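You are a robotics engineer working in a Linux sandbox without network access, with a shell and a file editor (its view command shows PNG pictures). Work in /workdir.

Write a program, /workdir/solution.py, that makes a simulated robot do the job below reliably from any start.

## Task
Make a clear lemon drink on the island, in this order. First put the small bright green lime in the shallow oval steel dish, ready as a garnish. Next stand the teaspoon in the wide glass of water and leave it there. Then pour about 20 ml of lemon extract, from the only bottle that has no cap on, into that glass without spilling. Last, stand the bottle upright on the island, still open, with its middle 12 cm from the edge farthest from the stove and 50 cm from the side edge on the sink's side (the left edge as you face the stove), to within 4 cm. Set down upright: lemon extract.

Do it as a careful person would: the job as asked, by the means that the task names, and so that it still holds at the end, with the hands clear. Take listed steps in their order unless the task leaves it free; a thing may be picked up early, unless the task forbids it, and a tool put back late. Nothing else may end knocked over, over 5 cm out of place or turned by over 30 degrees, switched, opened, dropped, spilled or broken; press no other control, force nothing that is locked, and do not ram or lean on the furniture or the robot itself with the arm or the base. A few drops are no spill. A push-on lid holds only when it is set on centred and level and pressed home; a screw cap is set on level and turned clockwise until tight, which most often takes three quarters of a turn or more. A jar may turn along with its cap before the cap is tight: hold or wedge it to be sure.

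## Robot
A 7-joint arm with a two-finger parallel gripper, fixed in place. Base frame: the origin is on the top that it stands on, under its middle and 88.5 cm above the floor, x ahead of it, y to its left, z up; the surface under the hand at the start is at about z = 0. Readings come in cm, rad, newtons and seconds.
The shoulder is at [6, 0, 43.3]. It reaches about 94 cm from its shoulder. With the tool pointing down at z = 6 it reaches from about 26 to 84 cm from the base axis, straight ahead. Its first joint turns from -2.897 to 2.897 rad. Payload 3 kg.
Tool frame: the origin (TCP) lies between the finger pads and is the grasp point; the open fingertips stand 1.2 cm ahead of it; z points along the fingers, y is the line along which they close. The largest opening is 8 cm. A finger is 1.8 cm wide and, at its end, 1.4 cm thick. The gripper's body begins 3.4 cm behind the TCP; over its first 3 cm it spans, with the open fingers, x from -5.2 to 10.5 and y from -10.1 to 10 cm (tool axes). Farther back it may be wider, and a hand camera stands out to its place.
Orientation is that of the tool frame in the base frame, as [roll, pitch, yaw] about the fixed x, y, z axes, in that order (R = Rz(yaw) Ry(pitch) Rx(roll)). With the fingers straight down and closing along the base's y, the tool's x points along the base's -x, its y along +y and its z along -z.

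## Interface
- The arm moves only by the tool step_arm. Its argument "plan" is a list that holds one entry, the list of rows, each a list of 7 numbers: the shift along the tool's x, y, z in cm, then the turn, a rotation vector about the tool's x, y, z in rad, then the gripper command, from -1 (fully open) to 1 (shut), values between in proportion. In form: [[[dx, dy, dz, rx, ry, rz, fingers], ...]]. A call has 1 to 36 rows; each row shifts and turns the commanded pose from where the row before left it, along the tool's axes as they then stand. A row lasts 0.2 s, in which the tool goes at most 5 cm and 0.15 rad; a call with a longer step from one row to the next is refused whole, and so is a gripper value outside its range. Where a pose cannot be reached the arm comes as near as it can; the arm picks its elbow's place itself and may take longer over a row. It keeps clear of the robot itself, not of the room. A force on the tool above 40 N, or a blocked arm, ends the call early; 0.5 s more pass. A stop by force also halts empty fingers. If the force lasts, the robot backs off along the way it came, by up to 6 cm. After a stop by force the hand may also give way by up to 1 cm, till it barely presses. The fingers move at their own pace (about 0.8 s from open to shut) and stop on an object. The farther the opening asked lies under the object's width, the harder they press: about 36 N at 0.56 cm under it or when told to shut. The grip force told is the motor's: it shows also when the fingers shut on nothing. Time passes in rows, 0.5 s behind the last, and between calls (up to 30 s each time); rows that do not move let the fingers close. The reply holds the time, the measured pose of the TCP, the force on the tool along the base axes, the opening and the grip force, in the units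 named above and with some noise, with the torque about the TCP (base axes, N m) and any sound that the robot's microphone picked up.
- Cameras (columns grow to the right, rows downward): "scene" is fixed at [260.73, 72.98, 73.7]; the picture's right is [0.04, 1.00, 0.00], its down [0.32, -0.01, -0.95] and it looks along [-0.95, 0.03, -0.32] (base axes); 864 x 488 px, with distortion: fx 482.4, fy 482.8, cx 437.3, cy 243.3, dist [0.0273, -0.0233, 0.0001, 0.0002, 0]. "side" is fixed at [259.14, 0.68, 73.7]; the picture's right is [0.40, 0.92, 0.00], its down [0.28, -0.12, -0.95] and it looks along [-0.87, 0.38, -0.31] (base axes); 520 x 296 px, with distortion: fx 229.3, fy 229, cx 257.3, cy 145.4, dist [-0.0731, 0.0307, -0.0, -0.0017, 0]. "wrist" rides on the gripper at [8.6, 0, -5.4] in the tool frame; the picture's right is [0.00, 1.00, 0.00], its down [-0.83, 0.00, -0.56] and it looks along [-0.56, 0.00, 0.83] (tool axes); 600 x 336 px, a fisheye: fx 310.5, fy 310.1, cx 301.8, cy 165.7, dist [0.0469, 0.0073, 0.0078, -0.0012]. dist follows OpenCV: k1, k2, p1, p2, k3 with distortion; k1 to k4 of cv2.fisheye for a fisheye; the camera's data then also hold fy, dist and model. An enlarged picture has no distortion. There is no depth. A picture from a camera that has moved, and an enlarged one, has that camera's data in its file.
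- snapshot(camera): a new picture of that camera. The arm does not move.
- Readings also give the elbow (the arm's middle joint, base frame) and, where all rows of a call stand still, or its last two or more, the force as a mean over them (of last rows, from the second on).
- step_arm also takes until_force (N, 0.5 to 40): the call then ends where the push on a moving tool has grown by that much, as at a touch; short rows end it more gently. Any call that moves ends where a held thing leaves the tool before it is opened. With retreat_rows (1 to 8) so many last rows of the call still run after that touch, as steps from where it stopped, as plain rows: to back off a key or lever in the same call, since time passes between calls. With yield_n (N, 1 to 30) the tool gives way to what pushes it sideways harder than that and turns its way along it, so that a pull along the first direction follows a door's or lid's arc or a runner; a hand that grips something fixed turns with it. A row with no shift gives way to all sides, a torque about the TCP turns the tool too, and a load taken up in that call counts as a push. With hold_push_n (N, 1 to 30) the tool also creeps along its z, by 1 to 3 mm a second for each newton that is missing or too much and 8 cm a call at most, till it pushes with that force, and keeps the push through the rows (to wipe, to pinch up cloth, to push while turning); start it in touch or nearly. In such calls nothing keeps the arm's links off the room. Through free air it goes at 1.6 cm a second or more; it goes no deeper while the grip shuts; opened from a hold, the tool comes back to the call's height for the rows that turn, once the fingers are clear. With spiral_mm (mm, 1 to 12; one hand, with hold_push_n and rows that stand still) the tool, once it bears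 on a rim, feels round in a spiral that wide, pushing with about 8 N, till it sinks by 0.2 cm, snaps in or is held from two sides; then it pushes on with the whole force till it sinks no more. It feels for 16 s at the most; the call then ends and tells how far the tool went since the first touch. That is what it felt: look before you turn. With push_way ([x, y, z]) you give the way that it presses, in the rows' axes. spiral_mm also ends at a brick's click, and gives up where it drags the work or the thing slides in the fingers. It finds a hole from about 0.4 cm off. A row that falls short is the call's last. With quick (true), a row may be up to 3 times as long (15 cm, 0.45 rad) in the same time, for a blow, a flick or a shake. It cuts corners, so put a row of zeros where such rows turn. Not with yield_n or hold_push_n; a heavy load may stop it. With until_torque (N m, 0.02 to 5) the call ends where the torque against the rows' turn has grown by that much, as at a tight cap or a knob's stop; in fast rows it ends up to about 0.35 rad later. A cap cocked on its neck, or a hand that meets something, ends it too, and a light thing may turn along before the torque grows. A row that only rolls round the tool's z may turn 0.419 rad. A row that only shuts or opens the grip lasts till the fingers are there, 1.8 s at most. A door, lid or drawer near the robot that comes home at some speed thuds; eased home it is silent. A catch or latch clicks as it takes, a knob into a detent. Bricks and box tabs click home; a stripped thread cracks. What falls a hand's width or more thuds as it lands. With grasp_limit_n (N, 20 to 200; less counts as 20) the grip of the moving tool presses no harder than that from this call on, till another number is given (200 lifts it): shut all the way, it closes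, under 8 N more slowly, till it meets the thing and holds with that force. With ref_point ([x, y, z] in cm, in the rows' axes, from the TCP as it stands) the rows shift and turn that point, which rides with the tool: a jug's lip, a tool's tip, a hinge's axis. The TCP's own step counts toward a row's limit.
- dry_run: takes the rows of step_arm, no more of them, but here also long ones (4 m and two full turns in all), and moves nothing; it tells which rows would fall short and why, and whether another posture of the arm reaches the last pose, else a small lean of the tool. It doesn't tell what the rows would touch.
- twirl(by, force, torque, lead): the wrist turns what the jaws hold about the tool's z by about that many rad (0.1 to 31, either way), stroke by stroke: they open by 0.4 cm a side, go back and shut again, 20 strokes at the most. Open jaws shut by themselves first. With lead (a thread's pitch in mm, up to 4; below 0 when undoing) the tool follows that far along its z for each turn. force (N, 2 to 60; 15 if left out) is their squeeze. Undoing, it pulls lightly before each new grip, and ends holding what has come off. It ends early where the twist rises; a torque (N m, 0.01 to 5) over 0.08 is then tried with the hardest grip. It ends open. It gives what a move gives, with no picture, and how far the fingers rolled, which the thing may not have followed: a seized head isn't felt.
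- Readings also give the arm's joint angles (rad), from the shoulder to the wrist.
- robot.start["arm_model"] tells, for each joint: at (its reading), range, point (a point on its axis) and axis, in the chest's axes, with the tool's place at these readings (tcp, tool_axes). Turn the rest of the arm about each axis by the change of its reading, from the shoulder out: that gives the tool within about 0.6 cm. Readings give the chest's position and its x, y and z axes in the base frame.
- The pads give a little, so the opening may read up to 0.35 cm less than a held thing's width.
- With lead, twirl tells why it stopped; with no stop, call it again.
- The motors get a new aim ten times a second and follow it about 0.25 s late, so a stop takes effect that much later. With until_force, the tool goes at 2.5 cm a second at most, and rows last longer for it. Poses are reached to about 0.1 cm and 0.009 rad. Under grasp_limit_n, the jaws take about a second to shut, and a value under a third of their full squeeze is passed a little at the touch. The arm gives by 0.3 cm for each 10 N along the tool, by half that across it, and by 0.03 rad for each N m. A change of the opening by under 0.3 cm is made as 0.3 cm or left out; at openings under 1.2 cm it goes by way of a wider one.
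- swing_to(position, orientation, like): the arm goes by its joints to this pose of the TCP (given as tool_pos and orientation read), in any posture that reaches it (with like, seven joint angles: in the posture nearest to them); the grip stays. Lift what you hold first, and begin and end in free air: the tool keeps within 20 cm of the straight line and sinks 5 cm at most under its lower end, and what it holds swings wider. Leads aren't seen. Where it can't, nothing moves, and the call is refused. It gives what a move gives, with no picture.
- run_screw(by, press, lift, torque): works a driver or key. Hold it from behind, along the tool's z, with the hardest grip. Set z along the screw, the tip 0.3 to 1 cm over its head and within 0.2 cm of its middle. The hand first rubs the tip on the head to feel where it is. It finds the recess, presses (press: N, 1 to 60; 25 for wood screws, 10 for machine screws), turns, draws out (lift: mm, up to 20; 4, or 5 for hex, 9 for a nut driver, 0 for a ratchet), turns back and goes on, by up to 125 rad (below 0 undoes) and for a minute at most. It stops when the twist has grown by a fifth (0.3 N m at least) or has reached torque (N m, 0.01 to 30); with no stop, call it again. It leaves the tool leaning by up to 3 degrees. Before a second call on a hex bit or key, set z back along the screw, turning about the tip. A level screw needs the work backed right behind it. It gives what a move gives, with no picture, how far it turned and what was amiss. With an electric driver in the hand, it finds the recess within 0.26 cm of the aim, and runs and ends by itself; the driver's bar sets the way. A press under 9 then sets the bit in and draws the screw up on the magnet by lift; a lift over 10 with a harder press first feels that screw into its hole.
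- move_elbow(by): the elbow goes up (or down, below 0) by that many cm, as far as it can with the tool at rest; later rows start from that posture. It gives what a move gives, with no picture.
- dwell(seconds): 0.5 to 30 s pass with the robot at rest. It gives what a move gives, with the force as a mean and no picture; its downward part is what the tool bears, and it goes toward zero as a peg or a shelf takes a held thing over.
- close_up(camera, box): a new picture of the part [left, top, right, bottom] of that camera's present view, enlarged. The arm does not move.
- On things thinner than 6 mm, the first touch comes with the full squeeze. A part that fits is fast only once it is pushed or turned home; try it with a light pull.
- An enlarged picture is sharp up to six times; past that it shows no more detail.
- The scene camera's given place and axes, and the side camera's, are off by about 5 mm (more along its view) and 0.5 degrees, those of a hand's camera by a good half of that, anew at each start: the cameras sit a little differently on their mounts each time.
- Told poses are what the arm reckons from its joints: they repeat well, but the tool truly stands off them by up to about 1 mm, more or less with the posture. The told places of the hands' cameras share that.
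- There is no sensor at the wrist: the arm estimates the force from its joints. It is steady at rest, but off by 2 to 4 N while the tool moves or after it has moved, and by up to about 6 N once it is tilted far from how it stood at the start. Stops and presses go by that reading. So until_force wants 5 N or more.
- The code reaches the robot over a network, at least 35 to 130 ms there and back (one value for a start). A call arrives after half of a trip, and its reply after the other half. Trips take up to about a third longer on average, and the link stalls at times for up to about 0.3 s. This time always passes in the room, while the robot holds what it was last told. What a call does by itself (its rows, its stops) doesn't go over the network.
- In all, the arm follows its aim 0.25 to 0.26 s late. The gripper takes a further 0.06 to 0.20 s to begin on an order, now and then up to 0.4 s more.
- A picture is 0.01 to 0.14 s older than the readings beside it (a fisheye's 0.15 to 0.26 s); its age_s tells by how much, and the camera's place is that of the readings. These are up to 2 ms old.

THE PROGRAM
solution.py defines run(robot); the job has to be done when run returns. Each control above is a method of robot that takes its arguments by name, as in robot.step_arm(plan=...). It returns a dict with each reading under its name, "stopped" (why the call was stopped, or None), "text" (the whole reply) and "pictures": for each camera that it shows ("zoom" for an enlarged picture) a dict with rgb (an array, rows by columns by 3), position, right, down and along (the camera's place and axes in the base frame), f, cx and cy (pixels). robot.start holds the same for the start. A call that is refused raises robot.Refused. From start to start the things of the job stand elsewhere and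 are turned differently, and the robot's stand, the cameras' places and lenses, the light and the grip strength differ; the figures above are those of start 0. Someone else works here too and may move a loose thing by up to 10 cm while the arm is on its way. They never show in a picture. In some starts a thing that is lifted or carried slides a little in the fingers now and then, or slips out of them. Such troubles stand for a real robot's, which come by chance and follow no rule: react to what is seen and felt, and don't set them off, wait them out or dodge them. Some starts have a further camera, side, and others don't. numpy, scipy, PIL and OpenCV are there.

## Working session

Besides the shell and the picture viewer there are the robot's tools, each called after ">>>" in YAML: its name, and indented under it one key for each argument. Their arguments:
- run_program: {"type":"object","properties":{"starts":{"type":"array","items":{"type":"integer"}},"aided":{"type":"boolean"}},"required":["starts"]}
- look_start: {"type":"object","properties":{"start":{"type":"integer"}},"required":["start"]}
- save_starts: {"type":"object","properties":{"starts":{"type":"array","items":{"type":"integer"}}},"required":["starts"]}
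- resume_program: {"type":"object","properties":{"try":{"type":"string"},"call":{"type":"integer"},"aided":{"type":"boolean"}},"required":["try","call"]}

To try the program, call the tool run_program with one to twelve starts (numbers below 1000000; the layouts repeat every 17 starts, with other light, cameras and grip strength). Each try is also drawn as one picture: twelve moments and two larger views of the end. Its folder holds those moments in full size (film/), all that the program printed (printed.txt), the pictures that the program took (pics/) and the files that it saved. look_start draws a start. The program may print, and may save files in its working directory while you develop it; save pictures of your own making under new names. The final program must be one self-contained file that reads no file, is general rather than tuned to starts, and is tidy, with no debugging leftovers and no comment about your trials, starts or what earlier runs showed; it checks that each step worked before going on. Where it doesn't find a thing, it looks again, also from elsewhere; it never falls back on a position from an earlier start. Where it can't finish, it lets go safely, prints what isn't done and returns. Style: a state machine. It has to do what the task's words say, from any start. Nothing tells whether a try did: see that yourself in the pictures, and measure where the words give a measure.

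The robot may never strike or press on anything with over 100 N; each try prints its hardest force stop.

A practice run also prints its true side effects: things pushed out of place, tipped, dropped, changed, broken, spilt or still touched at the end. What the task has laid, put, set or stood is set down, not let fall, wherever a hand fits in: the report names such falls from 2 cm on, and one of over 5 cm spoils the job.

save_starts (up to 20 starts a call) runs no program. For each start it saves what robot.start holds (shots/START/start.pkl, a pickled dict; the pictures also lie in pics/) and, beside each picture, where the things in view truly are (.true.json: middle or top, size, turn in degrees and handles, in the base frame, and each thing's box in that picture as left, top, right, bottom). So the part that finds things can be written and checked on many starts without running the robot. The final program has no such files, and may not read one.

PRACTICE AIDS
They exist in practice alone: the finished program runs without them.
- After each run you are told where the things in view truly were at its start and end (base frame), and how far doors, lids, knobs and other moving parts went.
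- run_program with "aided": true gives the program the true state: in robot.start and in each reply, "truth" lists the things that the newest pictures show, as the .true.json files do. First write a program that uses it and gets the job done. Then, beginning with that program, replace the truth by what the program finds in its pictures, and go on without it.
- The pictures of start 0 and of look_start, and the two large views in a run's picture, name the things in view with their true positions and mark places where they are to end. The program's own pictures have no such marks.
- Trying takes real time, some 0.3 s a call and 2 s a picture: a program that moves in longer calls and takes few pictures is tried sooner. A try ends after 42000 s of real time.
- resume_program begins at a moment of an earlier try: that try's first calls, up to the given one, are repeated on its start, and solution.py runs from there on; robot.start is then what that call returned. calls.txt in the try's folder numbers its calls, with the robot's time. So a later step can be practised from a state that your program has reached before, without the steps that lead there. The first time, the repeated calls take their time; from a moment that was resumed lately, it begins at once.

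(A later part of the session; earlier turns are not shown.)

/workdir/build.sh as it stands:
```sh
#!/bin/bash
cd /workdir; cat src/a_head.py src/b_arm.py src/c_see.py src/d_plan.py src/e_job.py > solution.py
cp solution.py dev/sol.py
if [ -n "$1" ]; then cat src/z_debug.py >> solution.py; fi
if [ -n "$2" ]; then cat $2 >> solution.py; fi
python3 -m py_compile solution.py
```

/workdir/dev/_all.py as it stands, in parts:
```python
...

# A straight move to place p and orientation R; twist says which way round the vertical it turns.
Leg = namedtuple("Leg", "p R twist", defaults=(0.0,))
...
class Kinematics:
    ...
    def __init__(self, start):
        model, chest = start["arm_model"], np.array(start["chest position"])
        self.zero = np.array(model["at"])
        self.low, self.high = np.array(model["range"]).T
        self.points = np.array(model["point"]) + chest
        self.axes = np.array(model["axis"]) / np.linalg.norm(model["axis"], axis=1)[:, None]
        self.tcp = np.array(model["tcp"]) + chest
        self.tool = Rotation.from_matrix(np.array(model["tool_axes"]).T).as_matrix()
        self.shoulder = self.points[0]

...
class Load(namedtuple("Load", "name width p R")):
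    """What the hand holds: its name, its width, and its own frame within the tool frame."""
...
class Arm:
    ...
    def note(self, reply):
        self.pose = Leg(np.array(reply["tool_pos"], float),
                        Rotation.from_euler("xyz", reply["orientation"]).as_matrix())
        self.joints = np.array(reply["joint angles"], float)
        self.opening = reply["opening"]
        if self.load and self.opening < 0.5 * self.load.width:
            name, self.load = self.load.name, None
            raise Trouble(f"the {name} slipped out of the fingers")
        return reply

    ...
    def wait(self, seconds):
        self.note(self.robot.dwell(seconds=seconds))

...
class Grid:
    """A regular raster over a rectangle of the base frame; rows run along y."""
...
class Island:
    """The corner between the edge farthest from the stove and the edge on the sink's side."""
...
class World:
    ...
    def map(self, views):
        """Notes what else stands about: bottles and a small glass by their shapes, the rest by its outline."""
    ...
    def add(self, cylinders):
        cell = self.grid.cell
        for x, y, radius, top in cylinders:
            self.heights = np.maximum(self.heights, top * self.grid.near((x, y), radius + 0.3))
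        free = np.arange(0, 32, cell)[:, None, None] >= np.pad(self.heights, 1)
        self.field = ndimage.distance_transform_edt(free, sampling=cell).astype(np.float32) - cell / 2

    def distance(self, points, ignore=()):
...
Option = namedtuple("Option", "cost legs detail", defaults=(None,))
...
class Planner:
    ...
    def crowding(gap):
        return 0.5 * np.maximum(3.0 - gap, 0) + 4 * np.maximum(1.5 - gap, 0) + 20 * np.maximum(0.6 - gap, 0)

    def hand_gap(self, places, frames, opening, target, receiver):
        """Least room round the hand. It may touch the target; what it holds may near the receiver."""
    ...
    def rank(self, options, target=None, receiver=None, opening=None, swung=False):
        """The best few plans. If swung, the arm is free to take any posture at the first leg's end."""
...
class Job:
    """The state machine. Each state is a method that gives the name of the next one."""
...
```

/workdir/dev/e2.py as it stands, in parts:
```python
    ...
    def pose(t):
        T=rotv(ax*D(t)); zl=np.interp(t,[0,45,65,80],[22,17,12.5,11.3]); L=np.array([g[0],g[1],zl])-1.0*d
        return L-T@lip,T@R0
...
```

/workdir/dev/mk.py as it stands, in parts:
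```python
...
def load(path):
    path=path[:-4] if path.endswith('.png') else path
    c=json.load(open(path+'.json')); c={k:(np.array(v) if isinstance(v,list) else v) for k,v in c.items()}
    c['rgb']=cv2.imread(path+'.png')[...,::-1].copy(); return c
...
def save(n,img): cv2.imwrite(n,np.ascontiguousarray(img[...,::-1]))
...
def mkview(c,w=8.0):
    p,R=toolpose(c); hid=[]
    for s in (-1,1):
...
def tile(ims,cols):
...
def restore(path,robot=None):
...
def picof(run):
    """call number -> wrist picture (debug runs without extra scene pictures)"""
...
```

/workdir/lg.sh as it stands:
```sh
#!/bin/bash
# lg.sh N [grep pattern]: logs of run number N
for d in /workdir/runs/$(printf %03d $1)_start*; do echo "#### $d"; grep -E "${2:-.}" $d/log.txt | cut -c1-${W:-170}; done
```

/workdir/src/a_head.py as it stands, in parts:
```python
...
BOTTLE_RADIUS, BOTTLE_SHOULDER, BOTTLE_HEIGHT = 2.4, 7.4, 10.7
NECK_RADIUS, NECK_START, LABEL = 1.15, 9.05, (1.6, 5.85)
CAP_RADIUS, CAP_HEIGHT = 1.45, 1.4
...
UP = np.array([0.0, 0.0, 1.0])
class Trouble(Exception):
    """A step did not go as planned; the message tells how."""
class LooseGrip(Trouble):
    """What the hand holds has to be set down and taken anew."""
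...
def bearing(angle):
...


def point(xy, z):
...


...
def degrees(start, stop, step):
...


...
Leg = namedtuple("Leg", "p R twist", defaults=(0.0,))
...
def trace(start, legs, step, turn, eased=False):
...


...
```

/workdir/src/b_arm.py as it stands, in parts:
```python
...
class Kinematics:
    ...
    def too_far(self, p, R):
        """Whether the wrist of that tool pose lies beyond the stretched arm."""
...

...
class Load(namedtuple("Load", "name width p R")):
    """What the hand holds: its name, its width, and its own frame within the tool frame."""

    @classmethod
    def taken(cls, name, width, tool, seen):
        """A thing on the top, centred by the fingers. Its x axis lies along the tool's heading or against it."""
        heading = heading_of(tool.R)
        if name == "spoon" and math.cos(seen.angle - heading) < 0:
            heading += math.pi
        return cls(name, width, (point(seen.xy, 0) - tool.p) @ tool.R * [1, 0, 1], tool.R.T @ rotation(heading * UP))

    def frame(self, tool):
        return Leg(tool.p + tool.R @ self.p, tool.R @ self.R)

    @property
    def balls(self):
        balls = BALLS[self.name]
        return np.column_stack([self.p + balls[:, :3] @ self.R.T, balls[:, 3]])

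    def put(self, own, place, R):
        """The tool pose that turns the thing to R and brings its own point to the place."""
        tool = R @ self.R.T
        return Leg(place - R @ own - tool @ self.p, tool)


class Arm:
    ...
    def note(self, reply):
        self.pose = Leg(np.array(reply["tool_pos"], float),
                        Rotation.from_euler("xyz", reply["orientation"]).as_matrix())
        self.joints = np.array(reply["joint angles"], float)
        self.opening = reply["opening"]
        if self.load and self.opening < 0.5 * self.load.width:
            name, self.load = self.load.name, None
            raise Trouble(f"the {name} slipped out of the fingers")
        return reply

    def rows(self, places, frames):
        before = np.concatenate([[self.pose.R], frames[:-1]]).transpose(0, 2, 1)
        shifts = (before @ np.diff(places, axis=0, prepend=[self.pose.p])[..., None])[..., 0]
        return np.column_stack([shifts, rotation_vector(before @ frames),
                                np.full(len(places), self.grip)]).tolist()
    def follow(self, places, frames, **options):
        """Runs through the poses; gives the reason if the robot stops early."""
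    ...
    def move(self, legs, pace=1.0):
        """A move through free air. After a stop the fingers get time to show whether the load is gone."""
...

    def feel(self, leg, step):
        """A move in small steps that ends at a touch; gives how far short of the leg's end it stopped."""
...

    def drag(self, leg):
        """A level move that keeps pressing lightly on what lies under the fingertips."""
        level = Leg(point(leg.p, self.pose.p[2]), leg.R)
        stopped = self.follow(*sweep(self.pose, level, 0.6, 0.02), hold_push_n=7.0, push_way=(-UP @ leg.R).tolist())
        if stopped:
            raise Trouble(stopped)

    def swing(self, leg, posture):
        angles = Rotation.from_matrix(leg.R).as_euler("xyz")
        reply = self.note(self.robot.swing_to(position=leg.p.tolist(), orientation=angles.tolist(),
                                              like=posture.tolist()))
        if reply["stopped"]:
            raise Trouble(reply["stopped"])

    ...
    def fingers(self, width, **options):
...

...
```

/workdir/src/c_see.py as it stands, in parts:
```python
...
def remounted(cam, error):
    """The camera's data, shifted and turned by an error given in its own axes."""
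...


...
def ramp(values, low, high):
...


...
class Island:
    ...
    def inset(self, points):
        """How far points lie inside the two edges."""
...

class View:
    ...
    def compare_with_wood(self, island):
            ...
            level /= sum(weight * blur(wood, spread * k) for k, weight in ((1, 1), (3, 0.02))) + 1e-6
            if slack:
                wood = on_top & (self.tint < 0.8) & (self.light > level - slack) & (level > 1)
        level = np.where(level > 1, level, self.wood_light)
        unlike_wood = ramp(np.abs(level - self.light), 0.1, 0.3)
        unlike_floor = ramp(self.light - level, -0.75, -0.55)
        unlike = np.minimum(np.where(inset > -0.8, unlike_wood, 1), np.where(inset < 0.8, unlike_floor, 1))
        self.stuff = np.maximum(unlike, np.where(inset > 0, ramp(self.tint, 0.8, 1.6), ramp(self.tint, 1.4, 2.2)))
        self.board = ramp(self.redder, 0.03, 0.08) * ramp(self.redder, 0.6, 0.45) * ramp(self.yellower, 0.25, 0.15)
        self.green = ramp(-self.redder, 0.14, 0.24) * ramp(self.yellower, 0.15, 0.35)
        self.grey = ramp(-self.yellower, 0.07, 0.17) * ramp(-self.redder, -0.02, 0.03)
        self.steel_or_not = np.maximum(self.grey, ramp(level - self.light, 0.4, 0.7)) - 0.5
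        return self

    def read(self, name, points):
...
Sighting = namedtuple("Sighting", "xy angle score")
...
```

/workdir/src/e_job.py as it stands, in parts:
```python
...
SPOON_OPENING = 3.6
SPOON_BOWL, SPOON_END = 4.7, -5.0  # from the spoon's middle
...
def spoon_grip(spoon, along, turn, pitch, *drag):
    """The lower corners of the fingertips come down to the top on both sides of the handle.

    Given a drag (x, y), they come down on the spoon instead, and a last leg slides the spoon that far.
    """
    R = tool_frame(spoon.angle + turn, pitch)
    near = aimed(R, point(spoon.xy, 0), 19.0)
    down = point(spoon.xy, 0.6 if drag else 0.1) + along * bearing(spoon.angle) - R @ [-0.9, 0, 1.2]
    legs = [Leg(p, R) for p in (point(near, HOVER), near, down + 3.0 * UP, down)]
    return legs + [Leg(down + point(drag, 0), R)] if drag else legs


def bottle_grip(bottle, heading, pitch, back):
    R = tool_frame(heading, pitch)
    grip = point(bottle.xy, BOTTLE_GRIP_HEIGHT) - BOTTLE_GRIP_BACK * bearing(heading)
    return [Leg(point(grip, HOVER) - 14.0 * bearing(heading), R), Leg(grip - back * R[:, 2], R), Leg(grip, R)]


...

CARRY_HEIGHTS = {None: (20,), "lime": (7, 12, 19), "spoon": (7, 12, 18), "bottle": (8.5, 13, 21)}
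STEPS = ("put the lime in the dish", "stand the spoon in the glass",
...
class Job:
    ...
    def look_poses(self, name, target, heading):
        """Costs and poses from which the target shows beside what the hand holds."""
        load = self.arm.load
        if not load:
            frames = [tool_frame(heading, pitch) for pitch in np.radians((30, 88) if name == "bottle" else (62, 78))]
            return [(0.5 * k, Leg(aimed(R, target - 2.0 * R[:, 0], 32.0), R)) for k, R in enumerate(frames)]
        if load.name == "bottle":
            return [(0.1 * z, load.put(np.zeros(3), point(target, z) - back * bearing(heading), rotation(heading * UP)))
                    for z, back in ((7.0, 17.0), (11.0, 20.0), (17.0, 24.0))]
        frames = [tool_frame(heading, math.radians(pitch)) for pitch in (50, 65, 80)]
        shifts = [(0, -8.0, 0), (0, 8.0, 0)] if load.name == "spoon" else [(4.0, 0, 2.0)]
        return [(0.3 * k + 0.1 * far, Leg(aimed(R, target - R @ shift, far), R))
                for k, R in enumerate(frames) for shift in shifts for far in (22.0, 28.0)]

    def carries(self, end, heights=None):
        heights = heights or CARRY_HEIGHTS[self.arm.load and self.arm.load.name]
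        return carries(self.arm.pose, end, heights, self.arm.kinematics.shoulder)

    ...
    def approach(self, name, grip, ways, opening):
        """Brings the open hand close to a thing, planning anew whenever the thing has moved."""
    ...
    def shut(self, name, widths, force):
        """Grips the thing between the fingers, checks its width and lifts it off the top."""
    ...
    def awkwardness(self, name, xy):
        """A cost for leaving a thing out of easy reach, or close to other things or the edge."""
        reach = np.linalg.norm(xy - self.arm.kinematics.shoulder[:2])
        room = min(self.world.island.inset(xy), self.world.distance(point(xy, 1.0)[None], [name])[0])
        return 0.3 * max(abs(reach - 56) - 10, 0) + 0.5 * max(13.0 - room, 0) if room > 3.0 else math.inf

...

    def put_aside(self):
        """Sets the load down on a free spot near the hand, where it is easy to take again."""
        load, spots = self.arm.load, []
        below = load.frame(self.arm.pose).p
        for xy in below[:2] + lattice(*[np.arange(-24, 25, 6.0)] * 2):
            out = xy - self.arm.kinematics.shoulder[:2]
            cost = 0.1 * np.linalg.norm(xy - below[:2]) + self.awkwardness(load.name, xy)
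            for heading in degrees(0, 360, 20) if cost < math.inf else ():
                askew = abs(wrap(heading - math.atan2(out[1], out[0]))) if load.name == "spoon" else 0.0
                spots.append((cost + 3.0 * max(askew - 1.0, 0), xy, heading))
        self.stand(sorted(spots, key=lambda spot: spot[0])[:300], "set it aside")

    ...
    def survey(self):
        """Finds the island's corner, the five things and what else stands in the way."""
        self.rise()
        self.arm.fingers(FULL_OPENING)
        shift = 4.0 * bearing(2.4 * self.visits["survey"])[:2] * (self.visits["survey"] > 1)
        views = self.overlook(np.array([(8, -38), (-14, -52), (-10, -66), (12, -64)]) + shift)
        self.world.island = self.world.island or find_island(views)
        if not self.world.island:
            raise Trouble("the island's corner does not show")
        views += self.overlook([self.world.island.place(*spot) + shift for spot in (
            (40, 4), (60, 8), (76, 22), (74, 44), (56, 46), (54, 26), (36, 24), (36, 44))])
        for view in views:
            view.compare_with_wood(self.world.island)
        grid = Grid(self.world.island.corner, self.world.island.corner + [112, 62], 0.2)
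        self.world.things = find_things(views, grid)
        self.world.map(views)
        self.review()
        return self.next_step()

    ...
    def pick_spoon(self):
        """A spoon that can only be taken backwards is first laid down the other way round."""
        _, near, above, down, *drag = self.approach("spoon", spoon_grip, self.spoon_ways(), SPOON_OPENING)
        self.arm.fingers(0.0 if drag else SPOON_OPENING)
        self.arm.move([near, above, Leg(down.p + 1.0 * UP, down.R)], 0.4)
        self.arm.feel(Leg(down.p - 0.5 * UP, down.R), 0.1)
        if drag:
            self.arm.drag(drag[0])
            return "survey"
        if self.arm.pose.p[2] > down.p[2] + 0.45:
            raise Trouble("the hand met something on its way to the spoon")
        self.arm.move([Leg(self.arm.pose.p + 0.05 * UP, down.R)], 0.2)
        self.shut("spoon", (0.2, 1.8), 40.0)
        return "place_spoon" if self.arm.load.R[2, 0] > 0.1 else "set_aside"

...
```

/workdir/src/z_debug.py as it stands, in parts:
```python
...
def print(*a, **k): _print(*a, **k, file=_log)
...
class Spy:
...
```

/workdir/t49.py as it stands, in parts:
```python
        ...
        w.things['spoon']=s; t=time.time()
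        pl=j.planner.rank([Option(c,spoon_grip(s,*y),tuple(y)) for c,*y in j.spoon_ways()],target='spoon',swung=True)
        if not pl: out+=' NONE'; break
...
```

View /tmp/a.png

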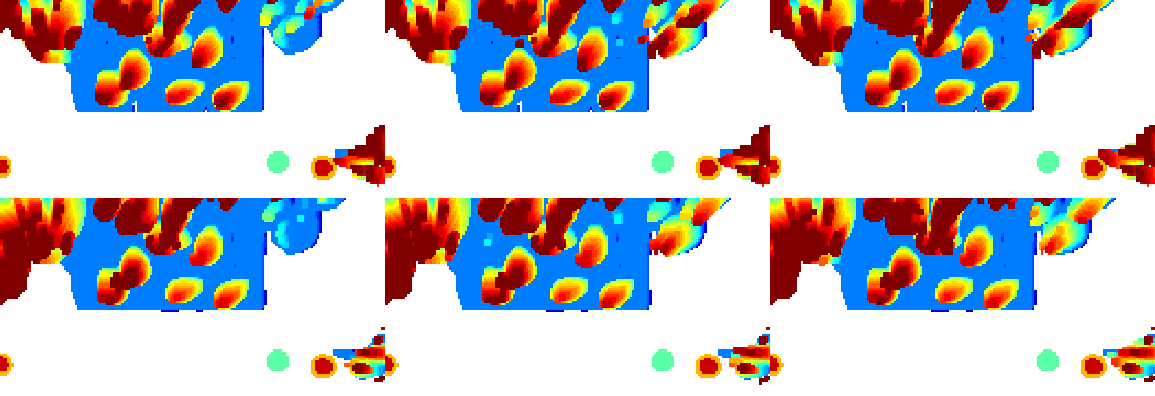

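```bash
cd /workdir && python3 - <<'E'
def sub(f,a,b):
    s=open(f).read(); assert s.count(a)==1,(f,a,s.count(a)); open(f,'w').write(s.replace(a,b))
def between(f,a,b,new):
    s=open(f).read(); i=s.index(a); k=s.index(b,i); open(f,'w').write(s[:i]+new+s[k:])
sub('src/c_see.py','ramp(self.redder, 0.6, 0.45) * ramp(self.yellower, 0.25, 0.15)','ramp(self.redder, 0.28, 0.2) * ramp(self.yellower, 0.15, 0.05)')
f='src/b_arm.py'
between(f,'    def drag(self','    def swing(self','''    def drag(self, shift):
        """A level move with the fingertips pressed lightly on what they touch."""
        pressed = Leg(self.pose.p - 0.12 * UP, self.pose.R)
        self.follow(*trace(self.pose, [pressed, Leg(pressed.p + shift, pressed.R)], 0.4, 0.02), until_force=18.0)

''')
sub(f,'''        if self.load and self.opening < 0.5 * self.load.width:
            name, self.load = self.load.name, None
            raise Trouble(f"the {name} slipped out of the fingers")
''','''        load = self.load
        if load and self.opening < min(0.5 * load.width, 1.5):
            self.load = None
            raise Trouble(f"the {load.name} slipped out of the fingers")
        if load and load.name == "bottle" and self.opening < load.width - 0.8:
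            self.load = load._replace(width=self.opening, p=load.p - (NECK_MIDDLE - load.height) * load.R[:, 2])
            raise LooseGrip("the bottle has slid down to its neck")
''')
sub(f,'''    @property
    def balls(self):''','''    @property
    def height(self):
        """How high above its foot the thing is held."""
        return -self.p @ self.R[:, 2]

    @property
    def balls(self):''')
sub('src/a_head.py','NECK_RADIUS, NECK_START, LABEL = 1.15, 9.05, (1.6, 5.85)','NECK_RADIUS, NECK_START, NECK_MIDDLE, LABEL = 1.15, 9.05, 9.7, (1.6, 5.85)')
f='src/e_job.py'
sub(f,'CARRY_HEIGHTS = {None: (20,), "lime": (7, 12, 19), "spoon": (7, 12, 18), "bottle": (8.5, 13, 21)}','CARRY_LIFTS = {"lime": (4, 9, 16), "spoon": (5.5, 10.5, 16.5), "bottle": (4, 8.5, 16.5)}')
sub(f,'''        heights = heights or CARRY_HEIGHTS[self.arm.load and self.arm.load.name]
''','''        load = self.arm.load
        heights = heights or ([load.height + lift for lift in CARRY_LIFTS[load.name]] if load else [20.0])
''')
sub(f,"0.6 if drag else 0.1","0.75 if drag else 0.1")
between(f,'def bottle_grip','def bottle_grip','''def spoon_grips():
    """Costs, places along the spoon, turns and pitches of the hand: forwards, or else backwards."""
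    forwards = [(0.05 * abs(pitch - 58), -3.6, 0.0, math.radians(pitch)) for pitch in (46, 52, 58, 64, 70, 76)]
    return forwards + [(8 + 0.05 * abs(pitch - 80) + 0.4 * abs(along + 1.5), along, math.pi, math.radians(pitch))
                       for pitch in (45, 52, 60, 70, 80, 90) for along in (-1.0, -2.3, -3.6)]


''')
between(f,'        return 0.3 * max(abs(reach - 56)','    def put_aside','''        return 0.3 * max(abs(reach - 56) - 10, 0) + 0.5 * max(13.0 - room, 0) + 10 * max(4.0 - room, 0)

    def tightness(self, spoon):
        """The cost of the easiest grip of a spoon that lies there."""
        costs = [math.inf]
        for cost, *way in spoon_grips():
            p, R, _ = spoon_grip(spoon, *way)[-1]
            if cost < min(costs) and not self.arm.kinematics.too_far(p, R):
                gap = self.planner.hand_gap(p[None], R[None], SPOON_OPENING, "spoon", None)
                costs.append(cost + self.planner.crowding(gap))
        return min(costs)

    def spoon_drags(self):
        """Ways to drag the spoon, past other things, to where the hand has more room."""
        spoon, drags = self.world.things["spoon"], []
        line = point(spoon.xy, 1.0) + np.linspace(-7, 7, 8)[:, None] * bearing(spoon.angle)
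        for far, direction in itertools.product((6.0, 10.0, 16.0), degrees(0, 360, 15)):
            shift = far * bearing(direction)
            way = line + np.linspace(0, 1, 12)[:, None, None] * shift
            rooms = np.minimum(self.world.distance(way, ["spoon"]), self.world.island.inset(way)).min(1)
            if rooms.min() > min(rooms[0] - 0.3, 1.5):
                there = spoon._replace(xy=spoon.xy + shift[:2])
                cost = 0.1 * far + 0.5 * (self.awkwardness("spoon", there.xy) + self.tightness(there))
                drags.append((cost, *shift[:2]))
        holds = [(12, SPOON_BOWL, turn) for turn in degrees(0, 360, 20)]
        holds += [(16, SPOON_END, turn) for turn in degrees(0, 360, 20) if abs(math.cos(turn)) > 0.4]
        return [(cost + extra, *hold, pitch, *drag) for cost, *hold in holds
                for pitch in np.radians([38, 48, 62, 80]) for extra, *drag in sorted(drags)[:10]]

''')
sub(f,'for heading in degrees(0, 360, 20) if cost < math.inf else ():','for heading in degrees(0, 360, 20):')
between(f,'        """A spoon that can only be taken backwards','        self.shut("spoon"','''        """A spoon in a tight spot is first dragged out; one that is taken backwards is first turned round."""
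        ways = spoon_grips() + self.spoon_drags()
        _, near, above, down, *drag = self.approach("spoon", spoon_grip, ways, SPOON_OPENING)
        self.arm.fingers(0.0 if drag else SPOON_OPENING)
        self.arm.move([near, above], 0.4)
        self.arm.feel(Leg(down.p + 1.0 * UP, down.R), 0.3)
        if self.arm.pose.p[2] < down.p[2] + 1.3:
            self.arm.feel(Leg(down.p - 0.5 * UP, down.R), 0.1)
        if self.arm.pose.p[2] > down.p[2] + 0.45:
            raise Trouble("the hand met something on its way to the spoon")
        if drag:
            self.arm.drag(drag[0].p - down.p)
            return "survey"
        self.arm.move([Leg(self.arm.pose.p + 0.05 * UP, down.R)], 0.2)
''')
E
sed -i 's/j.spoon_ways()/spoon_grips()+j.spoon_drags()/' t49.py
cat >> t49.py <<'E'
for run,idx in (('runs/023_start81',0),('runs/023_start81',1),('runs/023_start81',9),('runs/020_start66',0)):
    f=sorted(glob.glob(run+'/state_*pick_spoon.pkl'))[idx]; j=restore(f); j.arm.opening=3.6; w=j.world; n=int(os.path.basename(f)[6:9])
    P=picof(run); ks=[k for k in P if k<=(67 if idx==0 else n)][-12:]
    m=[l for l in open(run+'/log.txt') if 'mount' in l][0].replace('[',' ').replace(']',' ').split()[1:]; m=np.array(m,float); m[3:]=np.radians(m[3:])
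    vs=[]
    for k in ks:
        v=mkview(load(P[k])); v.cam=remounted(v.cam,m); vs.append(v.compare_with_wood(w.island))
    w.map(vs); s=w.things['spoon']; out=''
    for k in range(3):
        w.things['spoon']=s; t=time.time()
        pl=j.planner.rank([Option(c,spoon_grip(s,*y),tuple(y)) for c,*y in spoon_grips()+j.spoon_drags()],target='spoon',swung=True)
        if not pl: out+=' NONE'; break
        d=pl[0].detail
        if len(d)==3: out+=' grip%.0f gap %.1f'%(math.degrees(d[1]),pl[0].gap); break
        out+=' drag(%.0f,%.0f,%.0f,%.0f,%.0f) g%.1f %.1fs'%(d[0],math.degrees(d[1]),math.degrees(d[2]),d[3],d[4],pl[0].gap,time.time()-t)
        s=Sighting(s.xy+d[3:],s.angle,1)
    print(run,idx,out)
E
timeout 560 python3 t49.py | cut -c1-150
```

```text
0 [ 65. -41.] 350 r71 room 1.7  drag(5,300,80,-15,-4) g1.4 1.1s grip0 gap 1.5
0 [ 61. -40.] 355 r69 room 4.7  drag(5,300,80,-7,-7) g1.7 1.3s grip0 gap 3.3
0 [ 58. -40.] 329 r66 room 2.4  drag(5,80,48,-7,-7) g3.1 0.9s grip0 gap 2.7
0 [ 58. -57.] 347 r77 room 4.9  drag(5,300,48,-7,7) g2.3 1.1s grip0 gap 3.5
2 [ 55. -20.] 206 r53 room 2.9  drag(5,40,80,-5,-9) g3.8 1.1s grip0 gap 3.4
2 [ 38. -20.] 201 r38 room 3.9  drag(5,300,48,5,-9) g2.3 1.2s grip0 gap 3.5
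4 [ 54. -29.] 2 r56 room 5.5  drag(5,60,38,-5,-9) g1.8 2.2s grip0 gap 3.5
4 [ 47. -27.] 4 r49 room 2.5  drag(5,80,38,-0,-10) g1.8 1.4s grip0 gap 3.5
4 [ 44. -27.] -4 r46 room 2.7  drag(5,80,38,-0,-10) g1.8 1.5s grip0 gap 3.1
7 [ 56. -39.] 201 r64 room 2.5  drag(5,220,62,-2,-6) g3.0 1.0s grip0 gap 1.8
9 [ 37. -64.] 95 r71 room 4.5  drag(5,160,48,5,9) g3.1 0.9s grip0 gap 2.3
12 [ 77. -35.] 176 r79 room 5.5  drag(5,220,62,-16,0) g3.8 1.0s grip0 gap 2.8
12 [ 71. -44.] 173 r79 room 2.2  drag(5,100,48,-14,8) g2.2 1.0s grip0 gap 4.1
12 [ 75. -42.] 169 r80 room 4.9  drag(5,100,62,-15,4) g3.7 0.9s grip0 gap 4.1
13 [ 88. -32.] 340 r88 room 3.3  drag(-5,0,62,2,6) g2.0 0.4s grip0 gap 1.8
13 [ 86. -35.] 328 r88 room 1.6  drag(-5,340,62,2,6) g1.9 0.6s drag(-5,340,62,-4,-4) g1.9 0.8s grip0 gap 2.0
15 [ 88. -26.] 35 r86 room 8.2  drag(-5,300,62,-2,6) g2.2 0.6s grip0 gap 1.2
15 [ 73. -29.] 43 r73 room 2.5  drag(5,280,80,-7,-7) g1.4 0.7s grip0 gap 3.5
15 [ 80. -32.] 33 r81 room 2.1  drag(-5,240,62,2,6) g1.3 0.9s grip0 gap 1.3
15 [ 83. -32.] 47 r83 room 2.7  NONE
15 [ 88. -29.] 33 r87 room 5.2  NONE
16 [ 62. -23.] 188 r61 room 2.9  drag(5,40,80,-9,-5) g3.5 0.9s grip0 gap 3.4
16 [ 58. -18.] 192 r55 room 2.4  drag(5,240,48,-3,-10) g3.1 0.9s grip0 gap 2.2
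16 [ 50. -17.] 170 r47 room 2.1  drag(5,280,48,-0,-10) g1.9 1.0s grip0 gap 3.5
runs/023_start81 0  drag(-5,340,80,5,3) g0.5 0.5s grip0 gap 0.6
runs/023_start81 1  NONE
runs/023_start81 9  NONE
runs/020_start66 0  grip0 gap 1.4
```

```bash
cd /workdir && python3 - <<'E'
def sub(f,a,b):
    s=open(f).read(); assert s.count(a)==1,(f,a,s.count(a)); open(f,'w').write(s.replace(a,b))
sub('src/e_job.py','(40, 4), (60, 8), (76, 22), (74, 44), (56, 46), (54, 26), (36, 24), (36, 44))])','(40, 4), (60, 8), (76, 22), (74, 44), (96, 44), (92, 64), (56, 46), (54, 26), (36, 24), (36, 44))])')
E
./build.sh debug; awk 'length>120{print FILENAME":"FNR": "$0}' src/[a-e]*.py
```

```text
(no output)
```

>>> run_program:
  starts: [81,61]
  aided: true

```text
start 81: the program ran to its end; ended at 383 s after 212 calls; force stops 0; side effects: none; picture: runs/024_start81/film.png
truly, at the start (base frame, cm): lime middle [15.8, -60.7, 2.3], turned 96.0 degrees; steel spoon rest middle [54.5, -65.1, 0.9], turned 128.0 degrees; teaspoon middle [78.8, -32.5, 0.7], turned -32.0 degrees; glass top [29.4, -67.2, 0.9], turned 86.0 degrees; two-tier wire stand middle [164.2, 146.5, 18.1], turned 0.0 degrees; lemon extract bottle middle [7.7, -72.7, 5.4], turned -119.0 degrees; tasting glass middle [29.4, -67.2, 4.6], turned 86.0 degrees; island top top [48.1, -27.5, 0.0], turned 0.0 degrees; avocado middle [42.6, -9.5, 6.4], turned 0.0 degrees; avocado middle [41.1, -24.0, 6.0], turned 0.0 degrees; avocado middle [50.6, -10.5, 6.2], turned 0.0 degrees; avocado middle [48.5, -17.1, 5.3], turned 0.0 degrees; orange middle [35.8, -6.2, 6.0], turned 0.0 degrees; avocado middle [35.7, -28.3, 5.7], turned 0.0 degrees; avocado middle [57.7, -19.4, 6.0], turned 0.0 degrees; orange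 middle [54.4, -4.1, 6.0], turned 0.0 degrees
truly, at the end (base frame, cm): lime middle [54.9, -66.9, 2.7], turned 117.0 degrees; steel spoon rest middle [54.5, -65.1, 0.9], turned 128.0 degrees; teaspoon middle [29.2, -68.4, 6.6], turned 73.0 degrees; glass top [29.4, -67.2, 0.9], turned 86.0 degrees; two-tier wire stand middle [164.2, 146.5, 18.1], turned 0.0 degrees; lemon extract bottle middle [37.7, -64.0, 5.4], turned 168.0 degrees; tasting glass middle [29.4, -67.2, 4.6], turned 86.0 degrees; avocado middle [52.2, -29.0, 5.6], turned 0.0 degrees; avocado middle [35.7, -28.3, 5.7], turned 0.0 degrees; avocado middle [41.1, -24.0, 6.0], turned 0.0 degrees; avocado middle [62.9, -29.8, 5.6], turned 0.0 degrees; small measuring glass middle [73.5, -45.0, 2.8], turned 0.0 degrees; vanilla extract bottle cap middle [10.5, -46.2, 10.3], turned -3.0 degrees; avocado middle [57.7, -19.4, 6.0], turned 0.0 degrees; avocado middle [48.5, -17.1, 5.3], turned 0.0 degrees; vanilla extract bottle middle [10.5, -46.2, 5.4], turned -3.0 degrees
truly, parts that move: left island drawer slides from 0 (shut) to 380 (open) mm: 0 at the start, 0 to 0 on the way, 0 at the end; right island drawer slides from 0 (shut) to 380 (open) mm: 0 at the start, 0 to 0 on the way, 0 at the end
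END [0, 1, 2, 3] {}

start 61: the program ran to its end; ended at 388 s after 216 calls; force stops 0; side effects: none; picture: runs/024_start61/film.png
truly, at the start (base frame, cm): lime middle [21.3, -28.3, 2.3], turned -12.0 degrees; steel spoon rest middle [58.6, -52.7, 0.9], turned 66.0 degrees; teaspoon middle [46.5, -44.4, 0.7], turned -105.0 degrees; glass top [26.3, -57.3, 0.9], turned 58.0 degrees; two-tier wire stand middle [164.2, 146.5, 18.1], turned 0.0 degrees; lemon extract bottle middle [5.6, -66.6, 5.4], turned -71.0 degrees; tasting glass middle [26.3, -57.3, 4.6], turned 58.0 degrees; island top top [48.1, -27.5, 0.0], turned 0.0 degrees; avocado middle [35.7, -28.3, 5.7], turned 0.0 degrees; avocado middle [41.1, -24.0, 6.0], turned 0.0 degrees; vanilla extract bottle cap middle [10.5, -46.2, 10.3], turned -3.0 degrees; banana bunch middle [21.8, -11.5, 5.0], turned 0.0 degrees; avocado middle [52.2, -29.0, 5.6], turned 0.0 degrees; avocado middle [48.5, -17.1, 5.3], turned 0.0 degrees; avocado middle [42.6, -9.5, 6.4], turned 0.0 degrees; orange middle [35.8, -6.2, 6.0], turned 0.0 degrees
truly, at the end (base frame, cm): lime middle [58.3, -53.0, 2.7], turned -56.0 degrees; steel spoon rest middle [58.6, -52.7, 0.9], turned 66.0 degrees; teaspoon middle [26.9, -56.2, 6.6], turned -118.0 degrees; glass top [26.3, -57.3, 0.9], turned 58.0 degrees; two-tier wire stand middle [164.2, 146.5, 18.1], turned 0.0 degrees; lemon extract bottle middle [39.0, -64.1, 5.4], turned -156.0 degrees; tasting glass middle [26.3, -57.3, 4.6], turned 58.0 degrees; island top top [48.1, -27.5, 0.0], turned 0.0 degrees; avocado middle [52.2, -29.0, 5.6], turned 0.0 degrees; avocado middle [35.7, -28.3, 5.7], turned 0.0 degrees; avocado middle [62.9, -29.8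, 5.6], turned 0.0 degrees; avocado middle [41.1, -24.0, 6.0], turned 0.0 degrees; small measuring glass middle [73.5, -45.0, 2.8], turned 0.0 degrees; avocado middle [57.7, -19.4, 6.0], turned 0.0 degrees; vanilla extract bottle cap middle [10.5, -46.2, 10.3], turned -3.0 degrees; avocado middle [48.5, -17.1, 5.3], turned 0.0 degrees
truly, parts that move: left island drawer slides from 0 (shut) to 380 (open) mm: 0 at the start, 0 to 0 on the way, 0 at the end
END [0, 1, 2, 3] {}
```

```bash
cd /workdir && W=150 ./lg.sh 24 '^[a-z_]+: |^poured|TRUTH|stopped|sound|heard|legs [45] detail \[' | grep -v '^$' | head -40; cat > t54.py <<'E'
import sys; sys.path.insert(0,'dev')
from mk import *
ims=[]
for f in sys.argv[1:]:
    w=restore(f).world
    h=w.heights[40:150,50:230]; im=cv2.applyColorMap(np.uint8(np.clip(h/12,0,1)*255),cv2.COLORMAP_JET)[...,::-1].copy(); im[h==0]=255
    s=w.things['spoon']; u=lambda p:tuple(int(v) for v in (p-w.grid.low)*2-[50,40])
    cv2.line(im,u(s.xy-7*bearing(s.angle)[:2]),u(s.xy+7*bearing(s.angle)[:2]),(0,0,0),1)
    ims.append(cv2.resize(im,None,fx=2.5,fy=2.5,interpolation=cv2.INTER_NEAREST)[::-1])
save('/tmp/a.png',tile(ims,2))
E
python3 t54.py $(ls runs/024_start81/state_*pick_spoon.pkl | head -2 | tail -1) $(ls runs/024_start61/state_*pick_spoon.pkl | head -1)
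```

```text
#### /workdir/runs/024_start61
      [TRUTH t=135.3 lime: [50.1, -57.5, 12.3] -> [58.3, -53.0, 2.7] yaw -56.0 tilt 0]
   plan of 1304 cpu 0.5: cost 2.11 gap 1.8 head -104 pitch 76 z 11 twist 0 legs 4 detail [-206.    0.   76.]
      [TRUTH t=201.6 spoon: [27.0, -56.3, 7.5] -> [26.9, -56.2, 6.6] yaw -118.0 tilt 56]
poured 18.3 ml
      [TRUTH t=388.3 bottle: [20.3, -58.4, 12.5] -> [39.0, -64.1, 5.4] yaw -156.0 tilt 0]
#### /workdir/runs/024_start81
      [TRUTH t=140.9 lime: [52.1, -56.3, 13.0] -> [54.9, -66.9, 2.7] yaw 117.0 tilt 0]
   plan of 1304 cpu 0.4: cost 1.80 gap 1.8 head -31 pitch 76 z 11 twist 0 legs 4 detail [-206.    0.   76.]
      [TRUTH t=218.0 spoon: [29.3, -67.9, 7.9] -> [29.2, -68.4, 6.6] yaw 73.0 tilt 57]
poured 18.8 ml
      [TRUTH t=382.5 bottle: [23.4, -68.9, 12.6] -> [37.7, -64.0, 5.4] yaw 168.0 tilt 0]
```

View /tmp/a.png

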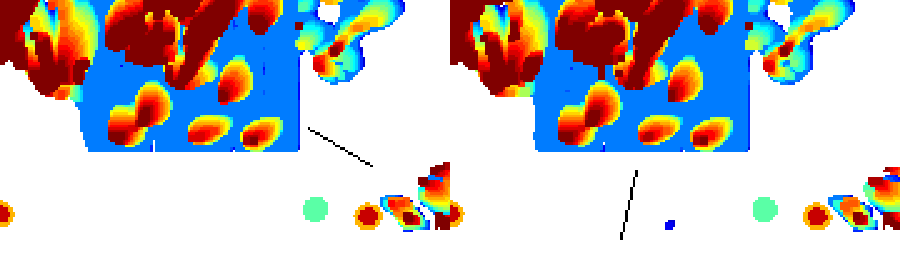

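```bash
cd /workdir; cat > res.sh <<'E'
#!/bin/bash
# res.sh runs/NNN_startK state_file first_state : debug build that restores the Job and goes on (for resume_program)
cat > /tmp/x_res.py <<P
def run(robot):
    global JOB
    base=pickle.load(open('/workdir/shots/%d/start.pkl' % (int('$1'.split('start')[1]) % 17),'rb'))
    for k in ('arm_model','chest position'): robot.start.setdefault(k,base[k])
    S=pickle.load(open('/workdir/$1/$2','rb'))
    for k,v in (('tool_pos',S['pose'][0]),('orientation',Rotation.from_matrix(S['pose'][1]).as_euler('xyz')),('joint angles',S['joints']),('opening',S['opening'])): robot.start.setdefault(k,v)
    spy = Spy(robot); JOB = j = spy.job = Job(spy)
    w=j.world; w.island=Island((0,0),0); vars(w.island).update(S['island'])
    w.things={k:Sighting(*v) for k,v in S['things'].items()}; j.done=S['done']
    w.grid=Grid(w.island.corner-2,w.island.corner+[116,76],0.5); w.heights=S['heights']; w.add([])
    m=[l for l in open('/workdir/$1/log.txt') if 'mount' in l][0].replace('[',' ').replace(']',' ').split()[1:]
    m=np.array(m,float); m[3:]=np.radians(m[3:]); j.arm.mount_error=m; j.arm.grip=S['grip']
    if S['load']: j.arm.load=Load(*S['load'])
    j.calibrate=lambda: (j.arm.wait(0.5), '$3')[1]
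    j.run(); _print('END', sorted(j.done), {k: v for k, v in j.visits.items() if v > 1})
P
./build.sh debug /tmp/x_res.py
E
chmod +x res.sh; ls runs/023_start81/ | grep state | sed -n 5,9p; ./res.sh runs/023_start61 state_158_set_aside.pkl set_aside
```

```text
state_096_pick_spoon.pkl
state_111_clear_hand.pkl
state_113_survey.pkl
state_151_pick_spoon.pkl
state_152_clear_hand.pkl
```

>>> resume_program:
  try: "023_start61"
  call: 158
  aided: true

```text
start 61: the program ran to its end; ended at 455 s after 115 calls; force stops 0; side effects: none; picture: runs/025_start61/film.png
truly, at the start (base frame, cm): lime middle [21.3, -28.3, 2.3], turned -12.0 degrees; steel spoon rest middle [58.6, -52.7, 0.9], turned 66.0 degrees; teaspoon middle [46.5, -44.4, 0.7], turned -105.0 degrees; glass top [26.3, -57.3, 0.9], turned 58.0 degrees; two-tier wire stand middle [164.2, 146.5, 18.1], turned 0.0 degrees; lemon extract bottle middle [5.6, -66.6, 5.4], turned -71.0 degrees; tasting glass middle [26.3, -57.3, 4.6], turned 58.0 degrees; island top top [48.1, -27.5, 0.0], turned 0.0 degrees; avocado middle [35.7, -28.3, 5.7], turned 0.0 degrees; avocado middle [41.1, -24.0, 6.0], turned 0.0 degrees; vanilla extract bottle cap middle [10.5, -46.2, 10.3], turned -3.0 degrees; banana bunch middle [21.8, -11.5, 5.0], turned 0.0 degrees; avocado middle [52.2, -29.0, 5.6], turned 0.0 degrees; avocado middle [48.5, -17.1, 5.3], turned 0.0 degrees; avocado middle [42.6, -9.5, 6.4], turned 0.0 degrees; orange middle [35.8, -6.2, 6.0], turned 0.0 degrees
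truly, at the end (base frame, cm): lime middle [58.2, -53.0, 2.7], turned -54.0 degrees; steel spoon rest middle [58.6, -52.7, 0.9], turned 66.0 degrees; teaspoon middle [26.9, -56.2, 6.6], turned -121.0 degrees; glass top [26.3, -57.3, 0.9], turned 58.0 degrees; two-tier wire stand middle [164.2, 146.5, 18.1], turned 0.0 degrees; lemon extract bottle middle [38.7, -63.2, 5.4], turned -156.0 degrees; tasting glass middle [26.3, -57.3, 4.6], turned 58.0 degrees; island top top [48.1, -27.5, 0.0], turned 0.0 degrees; avocado middle [52.2, -29.0, 5.6], turned 0.0 degrees; avocado middle [35.7, -28.3, 5.7], turned 0.0 degrees; avocado middle [62.9, -29.8, 5.6], turned 0.0 degrees; avocado middle [41.1, -24.0, 6.0], turned 0.0 degrees; small measuring glass middle [73.5, -45.0, 2.8], turned 0.0 degrees; avocado middle [57.7, -19.4, 6.0], turned 0.0 degrees; avocado middle [48.5, -17.1, 5.3], turned 0.0 degrees; vanilla extract bottle cap middle [10.5, -46.2, 10.3], turned -3.0 degrees
truly, parts that move: left island drawer slides from 0 (shut) to 380 (open) mm: 0 at the start, 0 to 0 on the way, 0 at the end
END [0, 1, 2, 3] {}
```

```bash
cd /workdir && W=150 ./lg.sh 25 '^[a-z_]+: |^poured|TRUTH|stopped|sound|heard|feel|==' | grep -v '^$' | head -20; ./res.sh runs/023_start81 $(basename $(ls runs/023_start81/state_11?_survey.pkl)) survey; ls runs/023_start81/state_11?_survey.pkl
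```

```text
#### /workdir/runs/025_start61
calibrate: the bottle has slid down to its neck
== set_aside call 1 t=229.2
   feel short 0.81 at [  9.76 -61.66   9.71]
== survey call 6 t=241.3
      [TRUTH t=247.9 bottle: [9.0, -61.8, 7.0] -> [9.1, -62.0, 5.4] yaw -28.0 tilt 0]
== pick_bottle call 50 t=284.4
   feel short 0.06 at [  8.93 -61.96   4.5 ]
== pour call 63 t=316.3
poured 18.7 ml
== place_bottle call 104 t=412.4
   feel short 0.06 at [ 38.82 -62.94   8.45]
   feel short 0.80 at [ 38.79 -63.02   4.5 ]
== check_bottle call 111 t=451.9
      [TRUTH t=455.1 bottle: [20.4, -58.5, 12.5] -> [38.7, -63.2, 5.4] yaw -156.0 tilt 0]
runs/023_start81/state_113_survey.pkl
```

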